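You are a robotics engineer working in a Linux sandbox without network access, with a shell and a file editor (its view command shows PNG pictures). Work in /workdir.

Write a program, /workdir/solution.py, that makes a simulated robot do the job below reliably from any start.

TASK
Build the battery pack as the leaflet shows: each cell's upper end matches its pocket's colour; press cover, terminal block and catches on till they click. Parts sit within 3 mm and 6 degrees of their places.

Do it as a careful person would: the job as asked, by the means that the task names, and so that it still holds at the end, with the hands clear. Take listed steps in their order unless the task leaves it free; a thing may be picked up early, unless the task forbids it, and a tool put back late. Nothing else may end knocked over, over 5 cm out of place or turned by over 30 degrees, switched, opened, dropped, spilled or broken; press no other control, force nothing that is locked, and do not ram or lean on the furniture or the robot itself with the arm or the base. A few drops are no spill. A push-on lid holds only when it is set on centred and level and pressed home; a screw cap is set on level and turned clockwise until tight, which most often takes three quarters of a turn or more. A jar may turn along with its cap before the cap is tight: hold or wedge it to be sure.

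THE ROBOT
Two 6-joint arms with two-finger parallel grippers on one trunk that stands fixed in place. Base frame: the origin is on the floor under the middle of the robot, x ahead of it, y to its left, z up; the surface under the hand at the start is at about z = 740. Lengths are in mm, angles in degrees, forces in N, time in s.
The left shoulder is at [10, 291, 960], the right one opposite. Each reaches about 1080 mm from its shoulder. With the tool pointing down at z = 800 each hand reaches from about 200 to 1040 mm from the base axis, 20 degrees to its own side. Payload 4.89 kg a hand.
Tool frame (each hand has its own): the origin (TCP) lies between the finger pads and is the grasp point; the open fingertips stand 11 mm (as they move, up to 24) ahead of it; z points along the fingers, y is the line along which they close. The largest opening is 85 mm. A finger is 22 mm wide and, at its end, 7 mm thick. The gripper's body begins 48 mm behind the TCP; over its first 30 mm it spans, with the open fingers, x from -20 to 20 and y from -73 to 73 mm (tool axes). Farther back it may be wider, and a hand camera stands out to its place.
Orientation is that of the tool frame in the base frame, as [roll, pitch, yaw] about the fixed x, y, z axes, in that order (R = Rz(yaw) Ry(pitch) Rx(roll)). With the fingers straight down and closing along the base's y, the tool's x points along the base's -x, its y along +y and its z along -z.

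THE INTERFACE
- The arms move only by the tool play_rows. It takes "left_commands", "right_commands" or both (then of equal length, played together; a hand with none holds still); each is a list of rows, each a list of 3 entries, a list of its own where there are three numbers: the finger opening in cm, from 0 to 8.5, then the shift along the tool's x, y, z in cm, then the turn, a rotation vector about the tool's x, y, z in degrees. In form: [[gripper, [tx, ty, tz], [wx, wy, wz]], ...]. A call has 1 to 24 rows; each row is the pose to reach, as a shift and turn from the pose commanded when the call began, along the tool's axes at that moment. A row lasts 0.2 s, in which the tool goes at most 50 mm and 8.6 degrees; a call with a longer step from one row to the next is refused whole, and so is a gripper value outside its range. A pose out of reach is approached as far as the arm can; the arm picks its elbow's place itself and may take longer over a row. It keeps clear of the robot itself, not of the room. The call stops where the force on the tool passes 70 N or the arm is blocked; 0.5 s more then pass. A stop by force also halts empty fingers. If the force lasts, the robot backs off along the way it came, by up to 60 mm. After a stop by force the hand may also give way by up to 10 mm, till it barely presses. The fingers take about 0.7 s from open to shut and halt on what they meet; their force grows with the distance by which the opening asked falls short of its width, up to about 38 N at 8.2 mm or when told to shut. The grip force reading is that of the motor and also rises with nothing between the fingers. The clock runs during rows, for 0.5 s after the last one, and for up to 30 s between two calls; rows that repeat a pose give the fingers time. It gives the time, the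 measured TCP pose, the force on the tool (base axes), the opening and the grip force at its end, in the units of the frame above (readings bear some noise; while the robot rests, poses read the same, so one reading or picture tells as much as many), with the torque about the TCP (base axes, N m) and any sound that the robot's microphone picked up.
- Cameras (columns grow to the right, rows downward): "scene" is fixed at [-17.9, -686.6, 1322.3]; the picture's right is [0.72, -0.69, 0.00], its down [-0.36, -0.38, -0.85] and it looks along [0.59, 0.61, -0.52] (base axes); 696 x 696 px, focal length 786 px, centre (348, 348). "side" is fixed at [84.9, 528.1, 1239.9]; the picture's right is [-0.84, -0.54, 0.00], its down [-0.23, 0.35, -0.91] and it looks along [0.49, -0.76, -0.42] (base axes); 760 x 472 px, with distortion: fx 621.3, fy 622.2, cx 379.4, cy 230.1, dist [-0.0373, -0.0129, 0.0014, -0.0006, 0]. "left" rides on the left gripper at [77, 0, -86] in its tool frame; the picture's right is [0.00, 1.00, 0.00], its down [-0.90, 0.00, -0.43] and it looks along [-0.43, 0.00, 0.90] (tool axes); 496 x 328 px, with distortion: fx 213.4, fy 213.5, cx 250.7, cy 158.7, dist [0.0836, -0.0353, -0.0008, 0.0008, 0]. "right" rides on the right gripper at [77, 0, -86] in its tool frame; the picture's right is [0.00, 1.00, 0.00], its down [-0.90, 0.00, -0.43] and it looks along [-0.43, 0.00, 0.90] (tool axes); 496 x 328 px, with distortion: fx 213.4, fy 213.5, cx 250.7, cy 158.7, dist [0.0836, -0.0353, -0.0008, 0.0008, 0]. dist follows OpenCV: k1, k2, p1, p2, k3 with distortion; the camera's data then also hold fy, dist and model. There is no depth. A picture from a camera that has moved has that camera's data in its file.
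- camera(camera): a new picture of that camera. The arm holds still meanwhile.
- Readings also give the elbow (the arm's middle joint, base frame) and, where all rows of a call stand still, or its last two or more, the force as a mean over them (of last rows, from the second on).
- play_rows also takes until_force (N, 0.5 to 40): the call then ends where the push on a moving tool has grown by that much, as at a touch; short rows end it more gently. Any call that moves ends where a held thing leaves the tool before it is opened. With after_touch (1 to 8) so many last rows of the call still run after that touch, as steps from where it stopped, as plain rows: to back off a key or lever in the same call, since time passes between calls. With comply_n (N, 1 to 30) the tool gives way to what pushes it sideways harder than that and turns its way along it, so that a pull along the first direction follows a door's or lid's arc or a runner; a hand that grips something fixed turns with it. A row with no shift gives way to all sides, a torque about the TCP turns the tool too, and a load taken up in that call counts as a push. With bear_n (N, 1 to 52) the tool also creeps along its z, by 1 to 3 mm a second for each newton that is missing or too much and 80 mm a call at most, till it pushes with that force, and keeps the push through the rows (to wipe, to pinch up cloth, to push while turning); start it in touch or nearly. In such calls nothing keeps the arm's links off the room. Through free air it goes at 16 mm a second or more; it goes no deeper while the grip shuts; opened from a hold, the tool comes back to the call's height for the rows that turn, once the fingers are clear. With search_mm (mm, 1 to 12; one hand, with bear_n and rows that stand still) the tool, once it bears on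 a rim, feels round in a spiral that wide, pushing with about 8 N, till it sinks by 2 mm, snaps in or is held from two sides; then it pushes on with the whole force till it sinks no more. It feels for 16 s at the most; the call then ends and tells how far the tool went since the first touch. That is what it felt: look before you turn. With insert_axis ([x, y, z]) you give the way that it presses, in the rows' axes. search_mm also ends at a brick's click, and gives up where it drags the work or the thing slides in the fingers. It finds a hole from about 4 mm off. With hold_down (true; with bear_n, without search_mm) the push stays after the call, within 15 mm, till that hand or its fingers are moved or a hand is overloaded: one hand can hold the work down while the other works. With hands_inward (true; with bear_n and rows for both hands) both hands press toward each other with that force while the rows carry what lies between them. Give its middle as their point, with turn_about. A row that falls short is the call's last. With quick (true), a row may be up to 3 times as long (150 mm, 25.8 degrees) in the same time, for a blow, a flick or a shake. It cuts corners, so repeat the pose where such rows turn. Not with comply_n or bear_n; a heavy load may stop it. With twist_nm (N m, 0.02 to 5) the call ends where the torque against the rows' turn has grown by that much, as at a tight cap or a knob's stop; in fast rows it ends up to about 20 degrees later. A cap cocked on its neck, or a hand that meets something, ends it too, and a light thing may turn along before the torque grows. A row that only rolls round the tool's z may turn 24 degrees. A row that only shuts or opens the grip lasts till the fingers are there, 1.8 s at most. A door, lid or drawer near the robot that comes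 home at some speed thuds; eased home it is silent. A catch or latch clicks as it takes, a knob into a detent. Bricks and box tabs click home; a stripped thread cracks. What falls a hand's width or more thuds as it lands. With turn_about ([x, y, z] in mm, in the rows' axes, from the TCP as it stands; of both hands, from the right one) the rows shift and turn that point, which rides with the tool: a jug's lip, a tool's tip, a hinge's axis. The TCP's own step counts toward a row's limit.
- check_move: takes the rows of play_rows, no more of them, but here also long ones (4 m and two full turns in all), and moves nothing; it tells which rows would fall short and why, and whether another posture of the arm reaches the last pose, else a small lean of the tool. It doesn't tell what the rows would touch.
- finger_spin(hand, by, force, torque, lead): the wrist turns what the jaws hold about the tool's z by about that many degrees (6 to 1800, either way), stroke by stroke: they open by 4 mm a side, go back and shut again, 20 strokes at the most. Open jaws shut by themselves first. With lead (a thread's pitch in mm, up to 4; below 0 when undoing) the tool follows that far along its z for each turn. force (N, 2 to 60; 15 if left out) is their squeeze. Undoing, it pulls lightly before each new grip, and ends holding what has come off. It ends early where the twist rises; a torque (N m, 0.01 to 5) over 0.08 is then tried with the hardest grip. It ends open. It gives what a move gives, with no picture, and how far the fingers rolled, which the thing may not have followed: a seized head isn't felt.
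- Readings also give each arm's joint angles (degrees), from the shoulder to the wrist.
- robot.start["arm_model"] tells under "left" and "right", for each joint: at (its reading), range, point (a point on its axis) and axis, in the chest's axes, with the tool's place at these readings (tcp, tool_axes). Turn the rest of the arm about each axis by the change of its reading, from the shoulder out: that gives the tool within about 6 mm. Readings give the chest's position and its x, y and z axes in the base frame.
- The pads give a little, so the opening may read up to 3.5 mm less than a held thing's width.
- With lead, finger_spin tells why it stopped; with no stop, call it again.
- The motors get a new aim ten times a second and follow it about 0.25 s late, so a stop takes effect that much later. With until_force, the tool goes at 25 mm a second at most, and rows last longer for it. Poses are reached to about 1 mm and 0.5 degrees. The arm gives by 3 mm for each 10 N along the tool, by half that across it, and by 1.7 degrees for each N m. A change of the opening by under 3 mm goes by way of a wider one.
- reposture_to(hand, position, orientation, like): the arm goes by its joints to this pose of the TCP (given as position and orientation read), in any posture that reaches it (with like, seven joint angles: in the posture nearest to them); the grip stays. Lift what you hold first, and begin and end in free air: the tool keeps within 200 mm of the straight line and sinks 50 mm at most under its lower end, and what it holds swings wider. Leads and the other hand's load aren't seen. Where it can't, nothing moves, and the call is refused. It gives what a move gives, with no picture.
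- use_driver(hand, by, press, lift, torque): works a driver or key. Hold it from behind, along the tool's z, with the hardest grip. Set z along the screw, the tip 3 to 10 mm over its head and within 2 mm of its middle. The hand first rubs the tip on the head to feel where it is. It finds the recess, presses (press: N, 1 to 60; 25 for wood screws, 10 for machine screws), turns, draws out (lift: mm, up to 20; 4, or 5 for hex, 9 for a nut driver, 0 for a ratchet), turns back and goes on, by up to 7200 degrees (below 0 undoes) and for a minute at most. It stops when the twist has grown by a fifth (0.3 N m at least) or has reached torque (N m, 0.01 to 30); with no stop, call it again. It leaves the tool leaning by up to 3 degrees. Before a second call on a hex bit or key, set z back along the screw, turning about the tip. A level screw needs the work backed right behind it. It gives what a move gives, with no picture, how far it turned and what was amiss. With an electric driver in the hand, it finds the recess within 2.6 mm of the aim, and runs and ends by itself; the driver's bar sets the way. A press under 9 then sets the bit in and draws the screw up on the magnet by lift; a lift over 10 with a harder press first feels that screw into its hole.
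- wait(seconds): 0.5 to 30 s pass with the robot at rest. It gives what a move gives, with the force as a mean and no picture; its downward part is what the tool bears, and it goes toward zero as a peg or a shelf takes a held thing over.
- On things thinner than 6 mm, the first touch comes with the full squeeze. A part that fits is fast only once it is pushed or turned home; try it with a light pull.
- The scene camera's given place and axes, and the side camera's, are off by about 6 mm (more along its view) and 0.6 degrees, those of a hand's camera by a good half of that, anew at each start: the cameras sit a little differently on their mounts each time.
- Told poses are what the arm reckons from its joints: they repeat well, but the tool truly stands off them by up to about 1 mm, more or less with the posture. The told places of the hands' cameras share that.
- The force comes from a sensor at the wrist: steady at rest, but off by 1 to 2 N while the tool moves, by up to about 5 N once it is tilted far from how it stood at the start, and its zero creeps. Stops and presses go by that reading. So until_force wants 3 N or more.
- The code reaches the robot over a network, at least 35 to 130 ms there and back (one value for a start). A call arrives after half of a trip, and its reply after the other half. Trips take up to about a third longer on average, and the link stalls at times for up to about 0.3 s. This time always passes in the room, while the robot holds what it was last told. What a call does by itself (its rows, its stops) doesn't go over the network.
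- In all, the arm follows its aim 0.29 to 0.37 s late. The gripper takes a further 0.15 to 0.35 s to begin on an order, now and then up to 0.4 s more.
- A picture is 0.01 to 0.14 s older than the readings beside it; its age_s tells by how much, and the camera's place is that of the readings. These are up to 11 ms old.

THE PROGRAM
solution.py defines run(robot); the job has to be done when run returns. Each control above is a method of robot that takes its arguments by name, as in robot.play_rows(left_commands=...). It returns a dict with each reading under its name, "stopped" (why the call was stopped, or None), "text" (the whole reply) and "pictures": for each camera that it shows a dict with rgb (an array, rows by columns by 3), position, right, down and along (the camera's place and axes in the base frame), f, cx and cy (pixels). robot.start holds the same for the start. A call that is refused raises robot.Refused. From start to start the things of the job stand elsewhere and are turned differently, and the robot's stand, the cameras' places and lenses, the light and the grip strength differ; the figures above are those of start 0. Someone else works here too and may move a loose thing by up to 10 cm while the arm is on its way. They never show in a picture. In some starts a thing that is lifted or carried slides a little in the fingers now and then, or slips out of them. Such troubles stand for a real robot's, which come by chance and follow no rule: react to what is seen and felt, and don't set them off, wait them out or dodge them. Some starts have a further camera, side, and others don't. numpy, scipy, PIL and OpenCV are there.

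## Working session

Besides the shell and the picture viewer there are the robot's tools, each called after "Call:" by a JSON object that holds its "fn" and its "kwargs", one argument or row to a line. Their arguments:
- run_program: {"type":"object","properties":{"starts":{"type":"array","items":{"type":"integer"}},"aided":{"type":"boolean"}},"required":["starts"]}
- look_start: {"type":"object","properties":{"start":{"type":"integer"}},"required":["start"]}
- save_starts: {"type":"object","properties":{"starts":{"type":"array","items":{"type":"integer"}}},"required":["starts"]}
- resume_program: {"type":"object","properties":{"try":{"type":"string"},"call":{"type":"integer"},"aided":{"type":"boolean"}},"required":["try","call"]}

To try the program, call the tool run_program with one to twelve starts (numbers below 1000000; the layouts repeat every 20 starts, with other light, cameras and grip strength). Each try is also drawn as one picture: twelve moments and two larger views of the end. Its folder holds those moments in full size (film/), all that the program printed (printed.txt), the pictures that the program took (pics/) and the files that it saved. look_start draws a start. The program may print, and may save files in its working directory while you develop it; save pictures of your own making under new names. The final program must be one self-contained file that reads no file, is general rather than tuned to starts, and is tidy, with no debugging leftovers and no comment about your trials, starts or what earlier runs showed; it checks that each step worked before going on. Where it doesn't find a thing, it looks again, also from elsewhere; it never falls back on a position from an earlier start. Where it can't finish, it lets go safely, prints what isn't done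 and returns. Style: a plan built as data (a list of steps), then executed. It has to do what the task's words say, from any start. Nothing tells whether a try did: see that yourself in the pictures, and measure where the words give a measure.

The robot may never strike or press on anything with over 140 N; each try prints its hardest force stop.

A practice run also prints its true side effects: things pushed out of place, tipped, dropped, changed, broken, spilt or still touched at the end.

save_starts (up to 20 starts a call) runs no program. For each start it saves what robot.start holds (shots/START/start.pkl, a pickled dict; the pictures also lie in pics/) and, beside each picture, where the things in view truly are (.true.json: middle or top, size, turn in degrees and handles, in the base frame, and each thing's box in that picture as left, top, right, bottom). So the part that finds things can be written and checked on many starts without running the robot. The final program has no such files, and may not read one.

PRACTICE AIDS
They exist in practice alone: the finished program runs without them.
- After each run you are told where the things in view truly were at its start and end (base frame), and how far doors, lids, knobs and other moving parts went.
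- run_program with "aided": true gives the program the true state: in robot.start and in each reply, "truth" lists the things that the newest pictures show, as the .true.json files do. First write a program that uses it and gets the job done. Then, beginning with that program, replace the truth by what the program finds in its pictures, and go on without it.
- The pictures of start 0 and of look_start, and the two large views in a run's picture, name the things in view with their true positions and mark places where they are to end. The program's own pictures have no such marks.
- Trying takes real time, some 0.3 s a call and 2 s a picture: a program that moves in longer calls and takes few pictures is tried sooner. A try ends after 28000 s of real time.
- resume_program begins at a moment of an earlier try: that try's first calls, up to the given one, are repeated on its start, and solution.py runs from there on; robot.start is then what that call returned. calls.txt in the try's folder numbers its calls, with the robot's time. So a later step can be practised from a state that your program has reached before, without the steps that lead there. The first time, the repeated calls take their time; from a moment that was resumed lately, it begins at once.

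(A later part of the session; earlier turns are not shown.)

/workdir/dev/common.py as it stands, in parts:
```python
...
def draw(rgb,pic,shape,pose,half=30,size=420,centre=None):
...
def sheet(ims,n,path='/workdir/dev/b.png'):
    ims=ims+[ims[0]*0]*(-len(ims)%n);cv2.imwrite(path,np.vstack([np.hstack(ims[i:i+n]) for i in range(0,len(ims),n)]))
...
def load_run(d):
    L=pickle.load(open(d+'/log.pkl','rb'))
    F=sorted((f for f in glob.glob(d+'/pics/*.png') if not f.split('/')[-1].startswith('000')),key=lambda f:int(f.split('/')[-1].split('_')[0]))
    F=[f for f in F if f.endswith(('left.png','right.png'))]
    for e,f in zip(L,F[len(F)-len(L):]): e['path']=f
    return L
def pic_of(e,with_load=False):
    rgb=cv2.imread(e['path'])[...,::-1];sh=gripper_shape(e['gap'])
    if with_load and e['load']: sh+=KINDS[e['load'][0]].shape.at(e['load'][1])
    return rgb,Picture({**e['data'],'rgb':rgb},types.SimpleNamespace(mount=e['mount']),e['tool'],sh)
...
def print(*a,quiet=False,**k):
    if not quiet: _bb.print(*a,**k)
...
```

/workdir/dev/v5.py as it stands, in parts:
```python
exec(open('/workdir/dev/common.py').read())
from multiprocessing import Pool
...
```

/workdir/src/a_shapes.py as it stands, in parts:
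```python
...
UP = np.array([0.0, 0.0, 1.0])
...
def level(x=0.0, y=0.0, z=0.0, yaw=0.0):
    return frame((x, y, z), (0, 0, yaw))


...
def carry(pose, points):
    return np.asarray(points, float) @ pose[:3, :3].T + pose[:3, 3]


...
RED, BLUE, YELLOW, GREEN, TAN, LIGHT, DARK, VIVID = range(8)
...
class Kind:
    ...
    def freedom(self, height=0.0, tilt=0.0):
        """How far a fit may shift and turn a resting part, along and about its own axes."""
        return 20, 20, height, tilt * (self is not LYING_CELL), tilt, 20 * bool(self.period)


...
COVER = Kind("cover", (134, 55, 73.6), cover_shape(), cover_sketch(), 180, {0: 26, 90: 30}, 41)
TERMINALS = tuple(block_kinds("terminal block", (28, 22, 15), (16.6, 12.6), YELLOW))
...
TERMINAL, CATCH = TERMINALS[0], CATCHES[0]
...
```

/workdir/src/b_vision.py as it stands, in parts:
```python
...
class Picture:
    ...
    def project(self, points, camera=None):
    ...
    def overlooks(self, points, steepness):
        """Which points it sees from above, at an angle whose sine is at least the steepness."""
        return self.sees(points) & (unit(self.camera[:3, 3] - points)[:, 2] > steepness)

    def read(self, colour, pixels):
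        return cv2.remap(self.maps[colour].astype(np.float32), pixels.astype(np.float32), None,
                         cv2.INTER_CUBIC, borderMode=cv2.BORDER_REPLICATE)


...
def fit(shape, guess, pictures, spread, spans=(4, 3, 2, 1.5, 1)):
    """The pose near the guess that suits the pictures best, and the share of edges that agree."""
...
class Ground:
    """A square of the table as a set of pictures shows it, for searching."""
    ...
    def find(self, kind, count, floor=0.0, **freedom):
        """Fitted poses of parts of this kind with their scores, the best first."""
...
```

```bash
cd /workdir && cat src/f_job.py
```

```text
# ---------------------------------------------------------------- the job

SURVEY_SPOTS = [(330, 300), (330, 60), (540, 60), (750, 60), (750, 300), (540, 300)]
SURVEY_YAWS = (0, 30, -30)
SURVEY_HEIGHT = 1045.0
MAX_GOES, MAX_SETBACKS = 20, 7  # for one step


class Job:
    def __init__(self, robot):
        readings = dict(robot.start)
        self.hands = [Hand(robot, side, readings) for side in ("left", "right")]
        self.active = self.hands[0]
        self.setbacks = (Setback, robot.Refused)
        self.table = Workplace()
        self.pack = self.table.pack
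        self.surveys = 0
        self.detours = 0  # in the present step
        self.up_to_date = False

    # -- moving about

    def other(self, hand):
        return self.hands[hand is self.hands[0]]

    def handiest(self, part):
        return min(self.hands, key=lambda hand: hand.strain(part.pose @ DOWN)
                   + 0.3 * (hand is not self.active))

    def aloft(self, hand, tool):
        """This pose, raised until the fingers and their load pass over all things."""
        lowest = tool[2, 3] - tip_reach(0)
        if hand.load:
            middle = hand.load.kind.size[2] / 2
            lowest = min(lowest, carry(tool @ hand.load.pose, middle * UP)[2] - middle)
        return raised(tool, max(0, TABLE + max(78, self.pack.kind.size[2]) + 12 - lowest))

    def route(self, hand, tool):
        """The waypoints to above a pose; between them the hand hangs straight."""
        between = [hand.within_reach(straightened(end)) for end in (hand.pose, tool) if leans(end)]
        return [self.aloft(hand, stop) for stop in (hand.pose, *between, tool)]

    def park(self, hand):
        if not hand.parked:
            hand.move(*self.route(hand, level(540, 520 * hand.outward, 1130) @ DOWN))
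            hand.parked = True

    def travel(self, hand, tool):
        """Brings a hand to rest over a pose, at a safe height, with the other out of its way."""
        self.park(self.other(hand))
        self.active, hand.parked = hand, False
        hand.move(*self.route(hand, tool), rest=2)

    def can_go(self, hand, tool):
        self.park(self.other(hand))
        return hand.reaches(*self.route(hand, tool), tool)

    def choose(self, options, aim):
        """The cheapest of the options (cost, hand, tool pose, ...) that its arm can get to."""
        for cost, hand, tool, *rest in sorted(options, key=lambda option: option[0])[:60]:
            if cost < np.inf and self.can_go(hand, tool):
                print('chose', aim, round(cost, 2), hand.side, tool[:3, 3].round(), attitude(tool).round())
                return hand, tool, *rest
        raise Setback(f"no arm reaches {aim}")

    def effort(self, hand, part, tool, width):
        """How unhandy it is to have the open fingers round a part in this pose."""
        yaw, turning = abs(attitude(tool)[2]), leans(tool, TURNING_LEAN - 1)
        if yaw > (150 if turning else 100) or not hand.can_yaw(tool):
            return np.inf
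        balls = hand.balls(tool, width + FINGER_ROOM)
        return (self.table.crowding(*balls, part) + 15 * turning * self.table.overhang(*balls)
                + hand.strain(tool) + 0.2 * (yaw / 90) ** 2)

    def clear_hands(self):
        """Lifts the hands from wherever they are, and has them put down what they hold."""
        self.active.move(raised(self.active.pose, 35), pace=15)
        if self.active.load:
            self.set_down(self.active, self.active.load.kind)

    # -- finding things

    def survey(self):
        """Pictures of the whole workplace from high above it, from other sides each time."""
        pictures = []
        yaw = SURVEY_YAWS[self.surveys % len(SURVEY_YAWS)]
        self.surveys += 1
        for hand in (self.active, self.other(self.active)):
            self.travel(hand, level(*hand.pose[:2, 3], SURVEY_HEIGHT, attitude(hand.pose)[2]) @ DOWN)
            hand.opening = 85.0
            for x, y in SURVEY_SPOTS:
                self.travel(hand, level(x, y * hand.outward, SURVEY_HEIGHT, yaw) @ DOWN)
                pictures.append(hand.look())
        return pictures

    def calibrate(self, hand):
        """Finds how the camera really sits on the hand, from views of the shell from all round."""
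        shell, matches = self.pack.pose, []
        for yaw, back, height in ((-75, 0, 880), (0, 0, 855), (0, 30, 960), (75, 0, 880)):
            over = level(*shell[:2, 3], height, yaw)
            self.travel(hand, hand.within_reach(over @ level(-back) @ DOWN))
            picture = hand.look()
            found = Ground([picture], shell[:2, 3], 110).find(SHELL, 3, height=5)
            if not found or found[0][1] < SURE or apart(found[0][0], shell) > 16:
                raise Setback("the shell is no longer where it was seen")
            matches.append(match(SHELL.shape, found[0][0], picture, 1))

        def misses(trial):
            mount, pose = frame(trial[:3], trial[3:6]), shell @ level(*trial[6:])
            return np.concatenate([m.misses(pose, m.picture.camera @ mount) for m in matches])

        values = np.zeros(10)
        for tolerance in (20, 5, 2, 1, 0.7):
            values = solve(misses, values, (4, 4, 4, 0.5, 0.5, 0.5, 20, 20, 0, 20), tolerance)
        if np.median(np.abs(misses(values))) > 0.6:
            raise Setback("the views of the shell do not agree")
        hand.mount, hand.calibrated = hand.mount @ frame(values[:3], values[3:6]), True
        self.pack.pose = shell @ level(*values[6:])

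    def look_round(self, part):
        """Slanting views of a thing from three sides, from as near as there is room."""
        hand, pictures = self.handiest(part), []
        hand.opening = min(85, 30 + max(part.kind.size))
        for yaw in (-90, 0, 90):
            views = [hand.within_reach(level(*part.pose[:3, 3], yaw) @ level(-0.7 * z, 0, z) @ DOWN)
                     for z in np.arange(30 + 1.2 * part.kind.size[2], 190, 15)]
            view = min(views, key=lambda view: view[2, 3] / 200
                       + self.table.crowding(*hand.balls(view, hand.opening)))
            if self.can_go(hand, view):
                self.travel(hand, view)
                hand.feel(view, 7)
                pictures.append(hand.look())
        if not pictures:
            raise Setback(f"no arm reaches the {part.kind.name}")
        return pictures

    def take_stock(self, step):
        """Finds everything anew. Tells whether the step's part already sits in its place."""
        self.clear_hands()
        pictures = self.survey()
        self.table.find_pack(pictures)
        for hand in (self.active, self.other(self.active)):
            if not hand.calibrated:
                self.calibrate(hand)
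        sits = self.surveys > 1 and self.is_in_place(step)
        self.table.find_parts(PLAN[PLAN.index(step) + sits:], pictures,
                              lambda: self.look_round(self.pack))
        self.up_to_date = True
        return sits

    # -- taking a part and putting it down

    def placing_pose(self, step, held):
        """The tool's pose that sets a part, held like this, in its place."""
        if not step.kind.period:
            held = held @ level(yaw=attitude(inverse(held))[2] - step.twist)
        tools = [self.pack.pose @ step.place @ level(yaw=yaw) @ inverse(held) for yaw in (0, 180)]
        return min(tools, key=lambda tool: abs(attitude(tool)[2]))

    def ways_to_take(self, part, step):
        """Options for choose: cost, hand, tool pose, part and grip."""
        target = self.pack.pose @ step.place @ DOWN
        for grip, hand in product(grips(part.kind, None if part.astray else step.kind), self.hands):
            tool = part.pose @ grip.tool
            cost = (self.effort(hand, part, tool, grip.width) + min(5, hand.strain(target))
                    + 20 * turns_needed(part.kind, step.kind) + grip.detour * (1 + self.detours)
                    + 0.3 * (hand is not self.active))
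            yield cost, hand, tool, part, grip

    def take(self, step):
        """Picks up the part that is most easily made ready for a step. Returns hand and grip."""
        parts = ([part for part in self.table.loose if part.astray]
                 or [part for part in self.table.loose if part.kind in family_of(step.kind)])
        if not parts:
            raise Setback(f"no {step.kind.name} is in sight")
        for part in parts:
            if part.kind.socket is not None and not part.examined:
                identify(part, self.look_round(part))
        hand, tool, part, grip = self.choose(
            (way for part in parts for way in self.ways_to_take(part, step)), "the part")
        hand.opening = grip.width + FINGER_ROOM
        self.travel(hand, hand.within_reach(straightened(tool) @ level(-12)))
        refit(part, hand.look(), SURE)
        tool = part.pose @ grip.tool
        hand.move(self.aloft(hand, tool))
        if hand.feel(raised(tool, 15), 7) or hand.feel(tool, 7):
            raise Setback(f"the fingers met something beside the {part.kind.name}")
        hand.close_on(part, grip)
        self.table.loose.remove(part)
        self.detours += grip.detour > 0
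        hand.move(raised(hand.pose, 10), pace=5)
        return hand, grip

    def ways_to_set_down(self, hand, goal):
        """Options for choose: places with room for the held part, and for taking it again."""
        kind, held = hand.load.kind, inverse(hand.load.pose)
        outline = patch(rectangle(*kind.size[:2]), 0, LIGHT, spacing=20).edges[:, 0]
        builder, options = self.handiest(self.pack), []
        for spot, swing in product(self.table.spots, (-85, -60, -20, 20, 60, 85)):
            part = Part(kind, spot @ level(yaw=hand.heading(spot) + swing - attitude(held)[2]))
            room = min(50, self.table.room(carry(part.pose, outline)).min())
            if room > 15:
                options.append((self.effort(hand, part, part.pose @ held, hand.gap) + 100 / room
                                + builder.strain(spot @ DOWN) + apart(spot, hand.pose) / 400, part))
        next_grips = [grip for grip in grips(kind, goal) if not grip.detour]
        for cost, part in sorted(options, key=lambda option: option[0])[:120]:
            later = [self.effort(builder, part, part.pose @ grip.tool, grip.width)
                     for grip in next_grips]
            yield cost + min([4, *later]), hand, part.pose @ held, part

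    def set_down(self, hand, goal):
        _, tool, part = self.choose(self.ways_to_set_down(hand, goal), "a free place")
        self.travel(hand, tool)
        if hand.feel(raised(tool, 18), 7) or hand.feel(raised(tool, 6), 5, pace=3):
            self.table.spots = [spot for spot in self.table.spots if apart(spot, part.pose) > 50]
            raise Setback(f"the place chosen for the {part.kind.name} was not free")
        touched = hand.feel(raised(tool, -6), 4, pace=2)
        print('put', touched, (hand.pose - tool)[:3, 3].round(1), part.pose[:2, 3].round(1), round(yaw_of(part.pose)))
        hand.release(FINGER_ROOM)
        part.examined = part.kind is not goal
        self.table.loose.append(part)

    # -- fitting a part

    def viewpoints(self, hand, tool):
        """Options for choose: poses near this one from which the camera sees much of the pack."""
        pack, carried = self.pack.kind.shape.at(self.pack.pose), hand.outline()
        for x, y in product((0, -30, -60), (0, -45, 45, -90, 90)):
            view = self.aloft(hand, hand.within_reach(tool @ level(x, y)))
            solids = pack.solids + carried.at(view).solids
            seen = ~hidden(pack.edges[:, 0], (view @ hand.mount)[:3, 3], solids)
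            remoteness = apart(view, tool) / 200 + (view[0, 3] - tool[0, 3]) / 600
            remoteness += (apart(view, hand.pose) - apart(tool, hand.pose)) / 400
            yield seen.sum() * (remoteness - 1), hand, view

    def install(self, hand, step):
        """Lowers the part into its place, presses it on if it has to click, and lets go."""
        views = self.viewpoints(hand, self.placing_pose(step, hand.load.pose))
        self.travel(*self.choose(views, "the pack"))
        refit(self.pack, hand.look_past_load(), LIKELY)
        tool = self.placing_pose(step, hand.load.pose)

        def height():
            return hand.pose[2, 3] - tool[2, 3]

        hand.move(self.aloft(hand, tool))
        if hand.feel(raised(tool, step.entry + 9), 6):
            raise Setback(f"the {step.kind.name} met something over the pack")
        hand.steer(raised(tool, step.entry + 2), step.tolerance)
        touched = hand.feel(raised(tool, step.let_go or -3), 4, pace=2)
        print('down', touched, (hand.pose - tool)[:3, 3].round(1), hand.clicks)
        if step.clicks and not hand.clicks:
            hand.press(15, **({"search_mm": 3} if height() > 3 else {}))
            print('pressed', (hand.pose - tool)[:3, 3].round(1), hand.clicks)
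        if height() > max(step.let_go + 3.5, 0.6 * step.entry) and not hand.clicks:
            raise Setback(f"the {step.kind.name} did not go in")
        hand.release(7)

    def is_in_place(self, step):
        hand = self.handiest(self.pack)
        tool = self.placing_pose(step, inverse(grip_pose(step.kind)))
        self.travel(hand, hand.within_reach(tool @ level(-20)))
        place = self.pack.pose @ step.place
        around = Shape(solids=self.pack.kind.shape.at(inverse(step.place)).solids)
        pose, score = fit(step.kind.shape + around, place, [hand.look()], step.kind.freedom())
        print('check', round(score, 2), (inverse(place) @ pose)[:2, 3].round(1))
        return score > SURE and apart(pose, place) < 4

    def press_home(self, hand, step):
        """Pushes on a part that sits in its place, with the shut fingertips."""
        top = self.placing_pose(step, inverse(level(z=step.kind.size[2] + tip_reach(0)) @ DOWN))
        self.travel(hand, raised(top, 20))
        hand.set_fingers(0.0)
        if not hand.feel(raised(top, -4), 4, pace=2):
            raise Setback(f"the fingers did not find the {step.kind.name}")
        hand.press(35)
        print('pressed home', (hand.pose - top)[:3, 3].round(1), hand.clicks)
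        if not hand.clicks and hand.pose[2, 3] > top[2, 3] + 2:
            raise Setback(f"the {step.kind.name} did not click")

    # -- the steps

    def attempt(self, step):
        """One go at a step. Tells whether it is done, rather than its part only put ready."""
        if self.up_to_date or not self.take_stock(step):
            hand, grip = self.take(step)
            overstretched = hand.strain(self.pack.pose @ step.place @ DOWN) > 1
            if grip.detour or leans(grip.tool) or (overstretched and hand is not self.handiest(self.pack)):
                self.set_down(hand, step.kind)
                return False
            self.install(hand, step)
            if not self.is_in_place(step):
                raise Setback(f"the {step.kind.name} is not seen in its place")
        if step.clicks and not any(hand.clicks for hand in self.hands):
            self.press_home(self.active, step)
        return True

    def perform(self, step):
        """Tells whether the step could be done."""
        print('==', step.name)
        for hand in self.hands:
            hand.clicks = 0
        setbacks = self.detours = 0
        for _ in range(MAX_GOES):
            try:
                if self.attempt(step):
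                    self.table.add_to_pack(step)
                    return True
            except self.setbacks as setback:
                print(f"{step.name}: {setback}")
                self.up_to_date = False
                setbacks += 1
                if setbacks == MAX_SETBACKS:
                    break
        return False

    def withdraw(self):
        for action in (self.clear_hands, lambda: self.park(self.active)):
            try:
                action()
            except self.setbacks as setback:
                print(f"While clearing the hands: {setback}")


def run(robot):
    job = Job(robot)
    for step in PLAN:
        if not job.perform(step):
            break
    job.withdraw()
    missing = [step.name for step in PLAN if step not in job.table.done]
    print("Not done: " + ", ".join(missing) if missing else "The battery pack is built.")
```

```bash
cd /workdir && cat dev/common.py dev/tail.py dev/x_drop.py dev/ed.py dev/ev.py build.sh; ls runs | tail -30
```

```text
import sys,pickle,time,glob,types
exec(''.join(open(f).read() for f in sorted(glob.glob('/workdir/src/[a-z]_*.py'))))
def TT(p,R):
    M=np.eye(4);M[:3,:3]=R;M[:3,3]=p;return M
NOM=TT([76.85,0,-86],Rotation.from_euler('xyz',[-25.49,0,90],degrees=True).as_matrix())
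def draw(rgb,pic,shape,pose,half=30,size=420,centre=None):
    pl=shape.at(pose);sight=pic.camera[:3,3]-pl.edges[:,0];f=np.einsum('nfk,nk->nf',pl.edges[:,3:],sight).prod(1)<=0
    f&=pic.sees(pl.edges[:,0],pl.solids);u=pic.project(pl.edges[f,0]);m=match(shape,pose,pic,1)
    c=pic.project(pl.edges[:,0]).mean(0) if centre is None else np.array(centre);k=size/2/half
    im=cv2.warpAffine(rgb[...,::-1],np.array([[k,0,size/2-k*c[0]],[0,k,size/2-k*c[1]]]),(size,size),flags=cv2.INTER_CUBIC)
    for p in u: cv2.circle(im,tuple(np.round((p-c)*k+size/2).astype(int)),2 if k>4 else 1,(255,0,255),-1)
    if len(m.points):
        for p in pic.project(carry(pose,m.points))[abs(m.misses(pose))<1]: cv2.circle(im,tuple(np.round((p-c)*k+size/2).astype(int)),2 if k>4 else 1,(0,255,0),-1)
    return im
def sheet(ims,n,path='/workdir/dev/b.png'):
    ims=ims+[ims[0]*0]*(-len(ims)%n);cv2.imwrite(path,np.vstack([np.hstack(ims[i:i+n]) for i in range(0,len(ims),n)]))
KINDS={k.name:k for k in list(globals().values()) if isinstance(k,Kind)}
def load_run(d):
    L=pickle.load(open(d+'/log.pkl','rb'))
    F=sorted((f for f in glob.glob(d+'/pics/*.png') if not f.split('/')[-1].startswith('000')),key=lambda f:int(f.split('/')[-1].split('_')[0]))
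    F=[f for f in F if f.endswith(('left.png','right.png'))]
    for e,f in zip(L,F[len(F)-len(L):]): e['path']=f
    return L
def pic_of(e,with_load=False):
    rgb=cv2.imread(e['path'])[...,::-1];sh=gripper_shape(e['gap'])
    if with_load and e['load']: sh+=KINDS[e['load'][0]].shape.at(e['load'][1])
    return rgb,Picture({**e['data'],'rgb':rgb},types.SimpleNamespace(mount=e['mount']),e['tool'],sh)
def pack_of(e):
    w=Workplace();[w.add_to_pack(PLAN[i]) for i in e['done']];return w.pack.kind
import builtins as _bb
def print(*a,quiet=False,**k):
    if not quiet: _bb.print(*a,**k)
np.set_printoptions(suppress=True)
def job_of(d,which=0):
    """a Job with the table as the survey of that run showed it"""
    L=load_run(d);M={e['side']:e['mount'] for e in L};S=[e for e in L if e['by']=='survey'][12*which:12*which+12]
    for e in S: e['mount']=M[e['side']]
    st=pickle.load(open(f'/workdir/shots/{int(d.split("start")[-1])%20}/start.pkl','rb'))
    j=Job(types.SimpleNamespace(start=st,Refused=ValueError))
    for i in S[0]['done']: j.table.add_to_pack(PLAN[i])
    j.pack.pose=next(e['pack'] for e in L if e['n']>S[-1]['n'] and e['by']!='calibrate');j.P=[pic_of(e)[1] for e in S];j.table.find_parts(PLAN[len(S[0]['done']):],j.P,lambda:[pic_of(e)[1] for e in L if e['n']>S[-1]['n'] and e['by']=='look_round'][:3]);j.L=L;j.S=S
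    return j
def plan_view(j,k=.6):
    im=np.full((int(800*k),int(1000*k),3),255,np.uint8);U=lambda p:(int((500-p[1])*k),int((980-p[0])*k))
    for p in j.table.clutter.data: cv2.circle(im,U(p),1,(170,170,255),-1)
    for p in j.table.spots: cv2.circle(im,U(p[:2,3]),1,(0,160,0),-1)
    for t in [j.pack]+j.table.loose: cv2.fillPoly(im,[np.array([U(p) for p in carry(t.pose,rectangle(*t.kind.size[:2]))])],(0,0,0))
    return im,U


import pickle as _pk, traceback as _tb, time as _tm, builtins as _b
np.set_printoptions(suppress=True)
_run = run
_TAG = [None]; _P = []; _LOG = []; _CALLS = []; _J = []; _S = []; _TXT = []
_KNOWN = ('time', 'left_', 'right_', 'chest', 'left joints', 'right joints')
def print(*a, quiet=False):
    t = f'{_S[0].n:4d} ' + ' '.join(map(str, a)); _TXT.append(t)
    if len(a) == 1 and not quiet and len(_P) < 4: _b.print(t); _P.append(1)
class _Spy:
    def __init__(s, r): s.r = r; s.n = 0; s.start = r.start; s.Refused = r.Refused; s.truth = None
    def __getattr__(s, name):
        def call(**kw):
            o = getattr(s.r, name)(**kw); s.n += 1
            s.truth = o.get('truth')
            _CALLS.append(dict(n=s.n, name=name, by=[f.name for f in _tb.extract_stack()[-6:-1]], kw=kw, **{k: v for k, v in o.items() if k not in ('pictures', 'text')}))
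            if name != 'camera' and 'every row is in reach' not in o['text']:
                x = [l for l in o['text'].split('\n') if not l.startswith(_KNOWN) and 'as much as was asked' not in l]
                if x: print('   >', ' | '.join(x)[:400])
            return o
        return call
_pi = Picture.__init__
def _init(self, data, hand, tool, load):
    _pi(self, data, hand, tool, load)
    d = {k: v for k, v in data.items() if k != 'rgb'}
    _LOG.append(dict(n=hand.robot.n, side=hand.side, data=d, tool=tool, gap=hand.gap, mount=hand.mount, truth=hand.robot.truth,
                     load=hand.load and (hand.load.kind.name, hand.load.pose), pack=_J[0].pack.pose, done=[PLAN.index(s) for s in _J[0].table.done], tag=_TAG[0], by=_tb.extract_stack()[-3].name))
Picture.__init__ = _init
_ji = Job.__init__
def _jinit(self, robot): _J.append(self); _ji(self, robot)
Job.__init__ = _jinit
def run(robot):
    _S.append(_Spy(robot)); t = _tm.process_time()
    try: _run(_S[0])
    except Exception: print(_tb.format_exc()[-900:])
    _pk.dump(_LOG, open('log.pkl', 'wb')); _pk.dump(_CALLS, open('calls.pkl', 'wb')); print('cpu', round(_tm.process_time() - t))
    open('log.txt', 'w').write('\n'.join(_TXT) + '\n')

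_DROP = dict(cell=.3, link=.7, cover=.6, terminal=.6, catch=.6)
_ST = dict(left=None, count=0)
_co, _pl = Hand.close_on, Hand.play
def _close_on(self, part, grip):
    _ST['left'] = None; _co(self, part, grip)
    if 'rng' not in _ST: _ST['rng'] = np.random.default_rng(int(_tm.time() * 1000) % 100000)
    step = len(_J[0].table.done); used = _ST.setdefault(step, 0)
    if _ST['rng'].random() < _DROP[part.kind.name.split()[0].strip(',')] * .5 ** used: _ST['left'] = int(_ST['rng'].integers(7, 26)); _ST[step] += 1
def _play(self, steps, **o):
    if self.load and _ST['left'] is not None and not o:
        if _ST['left'] < len(steps):
            k = _ST['left']; _ST['left'] = None; rows = self.rows((list(steps) + [steps[-1]] * 2)[:k + 3])
            for r in rows[self.side + '_commands'][k:]: r[0] = 6.0
            self.readings.update(self.robot.play_rows(**rows))
            print('DROP', self.load.kind.name, carry(inverse(_J[0].pack.pose), self.pose[:3, 3]).round())
            steps = [np.eye(4)] * 3
        else: _ST['left'] -= len(steps)
    return _pl(self, steps, **o)
Hand.close_on, Hand.play = _close_on, _play
MAX_SETBACKS = 5
_P += [1] * 4
def ed(path, *pairs):
    path='/workdir/'+path; s=open(path).read()
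    for a,b in zip(pairs[::2],pairs[1::2]):
        if isinstance(a,tuple):
            i=s.index(a[0]); j=s.index(a[1],i) if a[1] else len(s); s=s[:i]+b+s[j:]
        else:
            assert s.count(a)==1,(s.count(a),a); s=s.replace(a,b)
    open(path,'w').write(s)
import sys,pickle,re,numpy as np
for d in sys.argv[1:]:
    C=pickle.load(open(d+'/calls.pkl','rb'));print('#',d);k=0;prev=''
    for l in open(d+'/log.txt'):
        l=l.rstrip();m=re.match(r'\s*(\d+) (.*)',l)
        if not m: print(l);continue
        n=int(m[1]);t=m[2];w=t.split();v=[float(x) for x in re.findall(r'-?\d+\.?\d*',t)]
        show=False
        if w[0]=='held': show=abs(v[1])>2
        elif w[0] in('pack','pick'): show=v[0]<.6
        elif w[0]=='check': show=.3<v[0]<.7
        elif 'slipped' in t and 'DROP' in prev: pass
        elif w[0]=='identify': show=v[0]>0 or v[1]<.7
        elif w[0]=='found': show=v[0]<.58
        elif w[0]=='extra': show=v[0]>.6
        elif w[0] in('==','down','cpu','pressed','chose','put'): pass
        elif w[0]=='>': show='snap' not in t and 'went since' not in t and 'would fall' not in t and t!='   > heard: thud';t=t[:110]
        else:
            show=True;c=[c for c in C[:n] if c['name']=='play_rows'][-1];s='left' if 'left_commands' in c['kw'] else 'right'
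            if ':' in t: t=t[:70]+f" @{s[0]} {[round(x) for x in c[s+'_position']]} {'/'.join(c['by'][-4:-1])}"
        prev=t if w[0]!='>' else prev
        if show and k<16: print(n,t);k+=1
#!/bin/sh
cd /workdir; cat src/[a-z]_*.py > solution.py; [ "$1" = dev ] && cat dev/tail.py >> solution.py; python3 -c "import solution"
007_start2
008_start0
008_start2
009_start1
009_start17
009_start18
009_start3
009_start4
009_start5
009_start6
009_start7
009_start8
009_start9
010_start18
011_start18
011_start7
012_start10
012_start11
012_start12
012_start13
012_start18
012_start3
012_start5
012_start8
013_start10
013_start14
013_start15
013_start16
013_start19
013_start8
```

```bash
cd /workdir && cat runs/013_start8/log.txt | cut -c1-160 | head -50; echo; grep -n -B22 -A14 "pop" runs/013_start10/log.txt | cut -c1-260
```

```text
   0 == cell 1
  47 found catch 0.96 [ 592. -156.  740.] [0. 0.]
  47 found cover 0.96 [ 864. -111.  740.] [0. 0.]
  47 found link plate 0.95 [ 885. -268.  740.] [0. 0.]
  47 found catch 0.95 [ 602. -107.  740.] [0. 0.]
  47 found cell, red end up 0.92 [567.  60. 740.] [0. 0.]
  47 found cell, red end up 0.92 [926. -11. 740.] [0. 0.]
  47 found cell, red end up 0.9 [836.  66. 740.] [0. 0.]
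  47 found cell, red end up 0.9 [876.  18. 740.] [0. 0.]
  47 found cell, red end up 0.88 [695.  93. 740.] [0. 0.]
  47 found cell, red end up 0.85 [646.  -2. 740.] [0. 0.]
  47 found cell, blue end up 0.8 [771. 101. 740.] [0. 0.]
  47 found cell, blue end up 0.79 [738. 149. 740.] [0. 0.]
  47 found cell, blue end up 0.77 [861. 187. 740.] [0. 0.]
  47 found cell, blue end up 0.73 [648. 116. 740.] [0. 0.]
  47                        ~~~~~~~~~~~~^^
  File "solution.py", line 1192, in <lambda>
    lambda: self.look_round(self.pack))
            ~~~~~~~~~~~~~~~^^^^^^^^^^^
  File "solution.py", line 1172, in look_round
    view = min(views, key=lambda view: view[2, 3] / 200
               + self.table.crowding(*hand.balls(view, hand.opening)))
  File "solution.py", line 1173, in <lambda>
    + self.table.crowding(*hand.balls(view, hand.opening)))
      ~~~~~~~~~~~~~~~~~~~^^^^^^^^^^^^^^^^^^^^^^^^^^^^^^^^^
  File "solution.py", line 995, in crowding
    closeness = np.clip(1 - (self.room(middles, apart_from) - radii) / (8 + radii / 3), 0, 2)
                             ~~~~~~~~~^^^^^^^^^^^^^^^^^^^^^
  File "solution.py", line 988, in room
    unknown = np.hypot(self.clutter.query(points[:, :2])[0],
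                       ^^^^^^^^^^^^^^^^^^
AttributeError: 'NoneType' object has no attribute 'query'

  47 cpu 29

211- 639    > heard: snap
212- 639 down True [-0.1 -0.  -1. ] 1
213- 643 check 0.75 [0.3 0. ]
214- 643 == first catch
215- 655 identify [(0, 0.94), (3, 0.85), (2, 0.56)] catch
216- 668 identify [(0, 0.92), (3, 0.83), (1, 0.47)] catch
217- 669 chose the part 0.04 right [ 661. -284.  768.] [ 0. -0. 38.]
218- 671 pick 1.0 [ 661. -284.] 0.2 right catch
219- 677 chose the pack -219.0 right [ 574. -106.  891.] [ 0. -0. 76.]
220- 679 held 0.72 0.1 16.1
221- 679 pack 0.86 [528. -94.] 0.1 right pack
222- 688    > heard: snap
223- 688 down True [-0.1 -0.2 -1. ] 1
224- 692 check 0.96 [-0.1  0.4]
225- 692 == second catch
226- 693 chose the part 0.09 right [ 717. -353.  768.] [ 0. -0.  2.]
227- 695 pick 0.92 [ 717. -353.] 0.2 right catch
228- 701 chose the pack -169.78 right [ 518. -184.  891.] [ -0.  -0. -14.]
229- 703 held 0.54 0.9 26.0
230- 703 pack 0.92 [528. -94.] 0.5 right pack
231- 711    > heard: snap
232- 711 down True [ 0.6 -0.1 -0.6] 1
233: 712    > heard: pop
234- 715 check 1.0 [0.2 0.3]
235- 717 The battery pack is built.
236- 717 cpu 275
```

```bash
cd /workdir && cat > /tmp/a.py <<'E'
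import pickle,numpy as np
C=pickle.load(open('runs/013_start10/calls.pkl','rb'))
for c in C[684:692]+C[706:]:
    print(c['n'],c['name'],c['by'][-2:],c.get('time'),c.get('right_position'),c.get('right_orientation'),c.get('right_ft_force'),c.get('right_ft_torque'),c.get('right_finger_gap'),c.get('heard'))
    if c.get('truth') and c['name']=='camera':
        for t in c['truth']:
            if 'catch' in str(t) : print('    ',t)
E
python3 /tmp/a.py | cut -c1-330; grep -l pop runs/*/log.txt; ls runs/013_start10; tail -5 runs/013_start10/printed.txt
```

```text
685 play_rows ['_play', 'play'] 1454.9 [574.2, -106.4, 842.9] [180.0, 0.0, -104.3] [-0.3, 0.6, 1.0] [-0.12, -0.05, 0.03] 16.1 None
686 play_rows ['_play', 'play'] 1456.2 [573.4, -106.4, 843.1] [180.0, 0.0, -104.3] [-0.9, 0.3, 0.9] [-0.06, -0.13, 0.02] 16.1 None
687 play_rows ['_play', 'play'] 1457.3 [573.6, -105.2, 841.9] [180.0, 0.0, -104.3] [-1.2, 0.6, 0.3] [-0.13, -0.17, 0.02] 16.1 None
688 play_rows ['_play', 'play'] 1459.5 [573.8, -106.2, 833.2] [180.0, -0.1, -104.3] [-1.3, 0.7, -0.1] [-0.14, -0.13, 0.02] 16.1 snap
689 play_rows ['_play', 'play'] 1461.3 [574.7, -106.0, 833.1] [180.0, -0.1, -104.3] [-1.5, 0.2, 0.3] [-0.06, -0.21, 0.02] 23.5 None
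690 play_rows ['_play', 'play'] 1462.7 [574.3, -106.6, 863.8] [180.0, 0.0, -104.3] [-0.9, 0.9, 0.0] [-0.17, -0.14, -0.01] 23.5 None
691 play_rows ['_play', 'play'] 1466.6 [593.4, -110.4, 886.6] [180.0, -0.1, 165.9] [-1.6, 0.5, 0.5] [-0.07, -0.23, 0.01] 23.5 None
692 camera ['is_in_place', 'look'] None None None None None None None
     {'name': 'release catch', 'centre': [574.0, -106.0, 814.0], 'size': [16.0, 26.0, 18.0], 'yaw': -14.0, 'tilt': 0, 'foot_top_z': [805.0, 823.0]}
     {'name': 'release catch', 'centre': [717.0, -353.0, 749.0], 'size': [16.0, 26.0, 18.0], 'yaw': -177.0, 'tilt': 0, 'foot_top_z': [740.0, 758.0]}
707 play_rows ['_play', 'play'] 1491.8 [481.8, -82.0, 844.4] [-179.9, 0.3, 165.3] [-0.3, 0.3, -0.1] [-0.08, -0.04, 0.04] 26.0 None
708 play_rows ['_play', 'play'] 1493.0 [482.1, -82.1, 842.3] [179.6, -0.2, 165.3] [-0.4, 0.1, -0.1] [-0.02, -0.07, 0.01] 26.0 None
709 play_rows ['_play', 'play'] 1494.2 [481.5, -83.0, 843.4] [-179.9, -0.2, 165.8] [-0.9, 0.3, -0.4] [-0.06, -0.16, 0.04] 26.0 None
710 play_rows ['_play', 'play'] 1495.3 [482.0, -82.3, 842.1] [-179.9, 0.4, 165.3] [-0.6, 0.3, 0.8] [-0.06, -0.09, 0.01] 26.0 None
711 play_rows ['_play', 'play'] 1497.5 [482.5, -82.7, 833.1] [-180.0, 0.0, 165.9] [-0.5, 0.7, 0.6] [-0.05, -0.24, 0.05] 26.0 snap
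712 play_rows ['_play', 'play'] 1499.2 [481.5, -82.5, 833.0] [180.0, 0.0, 165.4] [-0.7, 0.5, 0.1] [-0.08, -0.11, 0.02] 33.7 pop
713 play_rows ['_play', 'play'] 1500.6 [481.8, -82.8, 863.1] [180.0, 0.0, 165.4] [-1.0, 0.8, -0.1] [-0.14, -0.14, -0.01] 33.7 None
714 play_rows ['_play', 'play'] 1502.4 [502.0, -88.2, 887.2] [-180.0, 0.1, 165.9] [-1.3, 0.3, 0.5] [-0.09, -0.18, 0.03] 33.7 None
715 camera ['is_in_place', 'look'] None None None None None None None
     {'name': 'release catch', 'centre': [574.0, -106.0, 814.0], 'size': [16.0, 26.0, 18.0], 'yaw': -14.0, 'tilt': 0, 'foot_top_z': [805.0, 823.0]}
     {'name': 'release catch', 'centre': [483.0, -83.0, 814.0], 'size': [16.0, 26.0, 18.0], 'yaw': 166.0, 'tilt': 0, 'foot_top_z': [805.0, 823.0]}
716 play_rows ['_play', 'play'] 1503.9 [502.1, -87.6, 922.5] [-180.0, 0.1, 165.9] [-0.9, 0.9, -0.3] [-0.16, -0.14, 0.0] 33.7 None
717 play_rows ['_play', 'play'] 1507.7 [538.9, -521.1, 1129.1] [-179.9, 0.0, 179.5] [-1.0, 0.0, -0.3] [-0.05, -0.16, 0.01] 33.7 None
runs/012_start5/log.txt
runs/013_start10/log.txt
calls.pkl
calls.txt
film
film.png
log.pkl
log.txt
pics
printed.txt
solution.py
```

```bash
cd /workdir && grep -n -B8 -A6 "pop" runs/012_start5/log.txt | cut -c1-200; cat > /tmp/a.py <<'E'
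import pickle,numpy as np,glob
for d in sorted(glob.glob('runs/0[01][09123]*/calls.pkl')):
    C=pickle.load(open(d,'rb'))
    print(d.split('/')[1],[(c['n'],c['heard'],next(b for b in c['by'][::-1] if b not in('play','_play'))) for c in C if c.get('heard') and c['heard']!='thud'])
E
python3 /tmp/a.py | cut -c1-330; grep "pressed" runs/01*/log.txt
```

```text
184- 439 identify [(0, np.float64(0.84)), (3, np.float64(0.76)), (1, np.float64(0.52))] catch
185- 449 identify [(0, np.float64(0.97)), (3, np.float64(0.87)), (1, np.float64(0.55))] catch
186- 450 chose the part 0.28 left [593.  23. 768.] [ 0. -0. 14.]
187- 452 pick 1.0 [593.  23.] 0.4 left catch
188- 458 chose the pack -179.7 left [372. 137. 891.] [ 0. -0. 18.]
189- 460 held 0.61 0.2 25.9
190- 460 pack 0.73 [341.  79.] 0.6 left pack
191- 465 down True [ 0.4 -0.4  0.2] 0
192: 466    > heard: snap, pop
193- 467 pressed [ 0.6  0.  -1.1] 1
194- 471 check 1.0 [-0.   0.2]
195- 471 == second catch
196- 472 chose the part 0.61 left [ 452. -199.  768.] [ -0.  -0. -37.]
197- 474 pick 0.98 [ 452. -199.] 0.6 left catch
198- 480 chose the pack -263.0 left [297.  64. 890.] [ -0.  -0. -71.]
009_start1 [(354, 'snap', 'feel'), (376, 'snap', 'feel'), (394, 'snap', 'feel'), (509, 'snap', 'feel')]
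009_start17 [(314, 'snap', 'feel'), (348, 'snap', 'feel'), (365, 'snap', 'feel'), (387, 'snap', 'feel')]
009_start18 []
009_start3 []
009_start4 [(272, 'snap', 'feel'), (289, 'snap', 'feel'), (369, 'snap', 'feel'), (391, 'snap', 'feel')]
009_start5 [(302, 'snap', 'feel'), (381, 'snap', 'feel')]
009_start6 [(316, 'snap', 'feel'), (334, 'snap', 'feel'), (356, 'snap', 'feel'), (378, 'snap', 'feel')]
009_start7 []
009_start8 [(370, 'snap', 'feel'), (418, 'snap', 'feel'), (452, 'snap', 'feel')]
009_start9 [(309, 'snap', 'feel'), (326, 'snap', 'feel'), (344, 'snap', 'feel'), (362, 'snap', 'feel')]
011_start18 []
011_start7 []
012_start10 [(339, 'snap', 'feel'), (367, 'snap', 'feel'), (406, 'snap', 'feel'), (427, 'snap', 'feel')]
012_start11 [(326, 'snap', 'feel'), (362, 'snap', 'press'), (403, 'snap', 'feel'), (425, 'snap', 'feel')]
012_start12 [(393, 'snap', 'feel'), (421, 'snap', 'feel'), (464, 'snap', 'feel'), (489, 'snap', 'press')]
012_start13 [(312, 'snap', 'feel'), (342, 'snap', 'feel'), (380, 'snap', 'feel'), (400, 'snap', 'feel')]
012_start18 [(371, 'snap', 'feel'), (406, 'snap', 'press'), (447, 'snap', 'feel'), (472, 'snap', 'feel')]
012_start3 [(323, 'snap', 'feel'), (355, 'snap', 'press'), (398, 'snap', 'feel'), (417, 'snap', 'feel')]
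012_start5 [(396, 'snap', 'feel'), (426, 'snap', 'feel'), (466, 'snap, pop', 'press'), (491, 'snap', 'feel')]
012_start8 []
013_start10 [(604, 'snap', 'feel'), (639, 'snap', 'feel'), (688, 'snap', 'feel'), (711, 'snap', 'feel'), (712, 'pop', 'set_fingers')]
013_start14 [(509, 'snap', 'feel'), (570, 'snap', 'feel'), (618, 'snap', 'feel'), (642, 'snap', 'feel')]
013_start15 []
013_start16 []
013_start19 []
013_start8 []
runs/012_start11/log.txt: 363 pressed [-0.3 -0.1  0.9] 1
runs/012_start12/log.txt: 490 pressed [ 0.1 -0.1  1.4] 1
runs/012_start18/log.txt: 407 pressed [-0.2 -0.2  0.5] 1
runs/012_start3/log.txt: 356 pressed [-0.   0.1  0.8] 1
runs/012_start5/log.txt: 467 pressed [ 0.6  0.  -1.1] 1
runs/013_start14/log.txt: 572 pressed home [ 0.7  0.5 -2.1] 1
```

```bash
cd /workdir
cat > solution.py <<'E'
import numpy as np
def run(robot):
    def go(tag, g, zs, xy=(0,0), **o):
        r = robot.play_rows(right_commands=[[g/10, [xy[0]/10*(i+1)/len(zs), xy[1]/10*(i+1)/len(zs), z/10], [0,0,0]] for i,z in enumerate(zs)], **o)
        print(tag, r['right_position'], r['right_ft_force'], r['right_finger_gap'], r.get('heard'), (r['stopped'] or '')[:40])
        return r
    go('shut', 0, [0,0,0])
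    r = go('feel', 0, np.arange(2,22,2), until_force=4)
    go('press15', 0, [0]*6, bear_n=15)
    r = go('press35', 0, [0]*6, bear_n=35)
    r = go('up', 0, [-15,-30,-30])
    go('open', 38, [0,0,0])
    d = r['right_position'][2]-833.5
    go('down', 38, [d/3,2*d/3,d,d])
    go('grip', 0, [0,0,0])
    for i in range(8):
        r = go('pull', 0, [-.3,-.6,-.6])
    r = go('pull', 0, [-4,-8,-8])
    go('reseat', 0, np.arange(2,18,2), until_force=4)
    go('open', 33, [0,0,0])
    go('up', 33, [-15,-30,-30])
E
```

```text
(no output)
```

Call:
{"fn": "resume_program", "kwargs": {
  "try": "013_start10",
  "call": 713,
  "aided": true
}}

```text
start 10: the program ran to its end; ended at 1534 s after 20 calls; force stops 0; side effects: none; picture: runs/014_start10/film.png
truly, at the start (base frame, mm): battery shell middle [530.0, -93.0, 767.0], turned 165.0 degrees; battery cell middle [708.0, 21.0, 761.0], turned 126.0 degrees; battery cell middle [602.0, -10.0, 761.0], turned 111.0 degrees; battery cell middle [426.0, -79.0, 761.0], turned -3.0 degrees; battery cell middle [657.0, 147.0, 761.0], turned 105.0 degrees; battery cell middle [677.0, -40.0, 761.0], turned 118.0 degrees; battery cell middle [504.0, 145.0, 761.0], turned -179.0 degrees; battery cell middle [643.0, -104.0, 761.0], turned 89.0 degrees; battery cell middle [603.0, 131.0, 761.0], turned -138.0 degrees; battery cell middle [483.0, 0.0, 761.0], turned 112.0 degrees; battery cell middle [711.0, -147.0, 761.0], turned 171.0 degrees; link plate middle [439.0, -223.0, 747.0], turned -89.0 degrees; battery cover middle [541.0, -292.0, 777.0], turned 62.0 degrees; terminal block middle [497.0, 79.0, 747.0], turned -99.0 degrees; release catch middle [661.0, -283.0, 749.0], turned -52.0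 degrees; release catch middle [717.0, -353.0, 749.0], turned -177.0 degrees
truly, at the end (base frame, mm): battery shell middle [529.0, -94.0, 767.0], turned 165.0 degrees; battery cell middle [506.0, -75.0, 765.0], turned -18.0 degrees; battery cell middle [526.0, -107.0, 765.0], turned 94.0 degrees; battery cell middle [550.0, -113.0, 765.0], turned -3.0 degrees; battery cell middle [481.0, -69.0, 765.0], turned 136.0 degrees; battery cell middle [557.0, -88.0, 765.0], turned 98.0 degrees; battery cell middle [500.0, -100.0, 765.0], turned 158.0 degrees; battery cell middle [474.0, -94.0, 765.0], turned 90.0 degrees; battery cell middle [532.0, -81.0, 765.0], turned -161.0 degrees; battery cell middle [576.0, -120.0, 765.0], turned 82.0 degrees; battery cell middle [582.0, -95.0, 765.0], turned 167.0 degrees; link plate middle [528.0, -94.0, 794.0], turned -14.0 degrees; battery cover middle [529.0, -94.0, 806.0], turned 166.0 degrees; terminal block middle [529.0, -94.0, 843.0], turned -14.0 degrees; release catch middle [574.0, -106.0, 815.0], turned -14.0 degrees; release catch middle [483.0, -83.0, 815.0], turned 166.0 degrees
shut [482.0, -82.7, 863.3] [-1.0, 0.5, -0.4] 0.0 None 
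feel [482.2, -83.0, 846.5] [-0.6, 0.3, 1.6] 0.0 snap stopped in row 10 (right hand): the forc
press15 [482.4, -82.8, 846.2] [-3.6, -0.6, 15.1] 0.0 None 
press35 [482.8, -82.2, 845.8] [-6.6, -0.8, 34.1] 0.0 pop 
up [481.7, -82.9, 861.6] [-0.9, 0.6, -0.5] 0.0 None 
open [481.7, -82.9, 861.7] [-1.0, 0.6, -0.1] 38.1 None 
down [481.9, -82.9, 833.9] [-0.8, 0.6, 0.6] 38.1 None 
grip [481.9, -82.8, 834.0] [-0.5, 0.4, 0.5] 26.0 None 
pull [481.9, -82.8, 834.0] [-0.2, 0.7, 0.9] 26.0 None 
pull [481.9, -82.7, 835.3] [-1.1, 0.7, -0.4] 26.0 None 
pull [481.9, -82.7, 835.1] [-0.8, 0.7, 0.2] 26.0 None 
pull [481.9, -82.7, 835.8] [-0.6, 0.6, -1.3] 26.0 None 
pull [482.0, -82.6, 835.8] [-0.6, 0.5, -1.2] 26.0 None 
pull [481.8, -82.7, 836.5] [-0.9, 0.6, -1.1] 26.0 None 
pull [482.0, -82.6, 837.4] [-0.6, 1.0, -1.0] 26.0 None 
pull [482.0, -82.6, 837.8] [-1.1, 0.3, -0.8] 26.0 None 
pull [481.7, -82.7, 846.3] [-1.3, 0.8, -0.9] 26.0 None 
reseat [482.2, -82.2, 834.9] [-0.8, 1.0, 1.0] 26.0 None stopped in row 8 (right hand): the force
open [482.2, -82.2, 834.9] [-0.9, 0.7, 0.6] 32.8 None 
up [481.9, -82.5, 864.4] [-1.3, -0.2, 0.0] 33.2 None
```

```bash
cd /workdir
cat > /tmp/a.py <<'E'
exec(open('/workdir/dev/common.py').read())
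L=load_run('runs/013_start8');M={e['side']:e['mount'] for e in L}
L2=load_run('runs/012_start8');M={e['side']:e['mount'] for e in L2}
S=[e for e in L if e['by']=='survey']
T=[t for e in S for t in e['truth'] if 'terminal' in t['name']][0];print(T)
for e in S:e['mount']=M[e['side']]
P=[pic_of(e) for e in S];g=Ground([p[1] for p in P],(580,0),500)
for k in TERMINALS:
    print(k.name,[(p[:2,3].round(),round(s,2)) for p,s in g.find(k,7)][:3])
pose=level(*T['centre'][:2],740,T['yaw']);near=[p for p in P if p[1].overlooks(carry(pose,[15*UP]),.6)[0]]
pose,s=fit(TERMINAL.shape,pose,[p[1] for p in near],TERMINAL.freedom());print(s)
ims=[draw(r,p,TERMINAL.shape,pose,20,300) for r,p in near]
ims+=[draw(np.dstack([p.maps[YELLOW].astype(np.float32)*2]*3).clip(0,255).astype(np.uint8),p,TERMINAL.shape,pose,20,300) for r,p in near]
sheet(ims,len(near))
for r,p in near:
    u=p.project(carry(pose,[15*UP]))[0].round().astype(int);print(r[u[1],u[0]],r[u[1],u[0]+20])
E
python3 /tmp/a.py
```

```text
{'name': 'terminal block', 'centre': [637.0, -291.0, 747.0], 'size': [28.0, 22.0, 15.0], 'yaw': -147.0, 'tilt': 0, 'foot_top_z': [740.0, 755.0]}
terminal block [(array([ 637., -291.]), np.float64(0.42)), (array([1031., -114.]), np.float64(0.41)), (array([ 602., -108.]), np.float64(0.32))]
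terminal block on its side [(array([1014., -153.]), np.float64(0.21)), (array([1024.,  -65.]), np.float64(0.17)), (array([939., -12.]), np.float64(0.16))]
terminal block on its side [(array([ 589., -156.]), np.float64(0.3)), (array([ 599., -106.]), np.float64(0.29)), (array([1022.,  -65.]), np.float64(0.21))]
terminal block upside down [(array([ 637., -291.]), np.float64(0.42)), (array([1031., -114.]), np.float64(0.41)), (array([ 602., -108.]), np.float64(0.32))]
0.4318181818181818
[232 231 176] [170 164 144]
[255 255 175] [160 152 133]
[246 246 194] [182 178 164]
[243 244 217] [193 187 177]
[255 254 215] [175 169 154]
[254 254 196] [179 173 158]
[255 255 248] [221 216 205]
```

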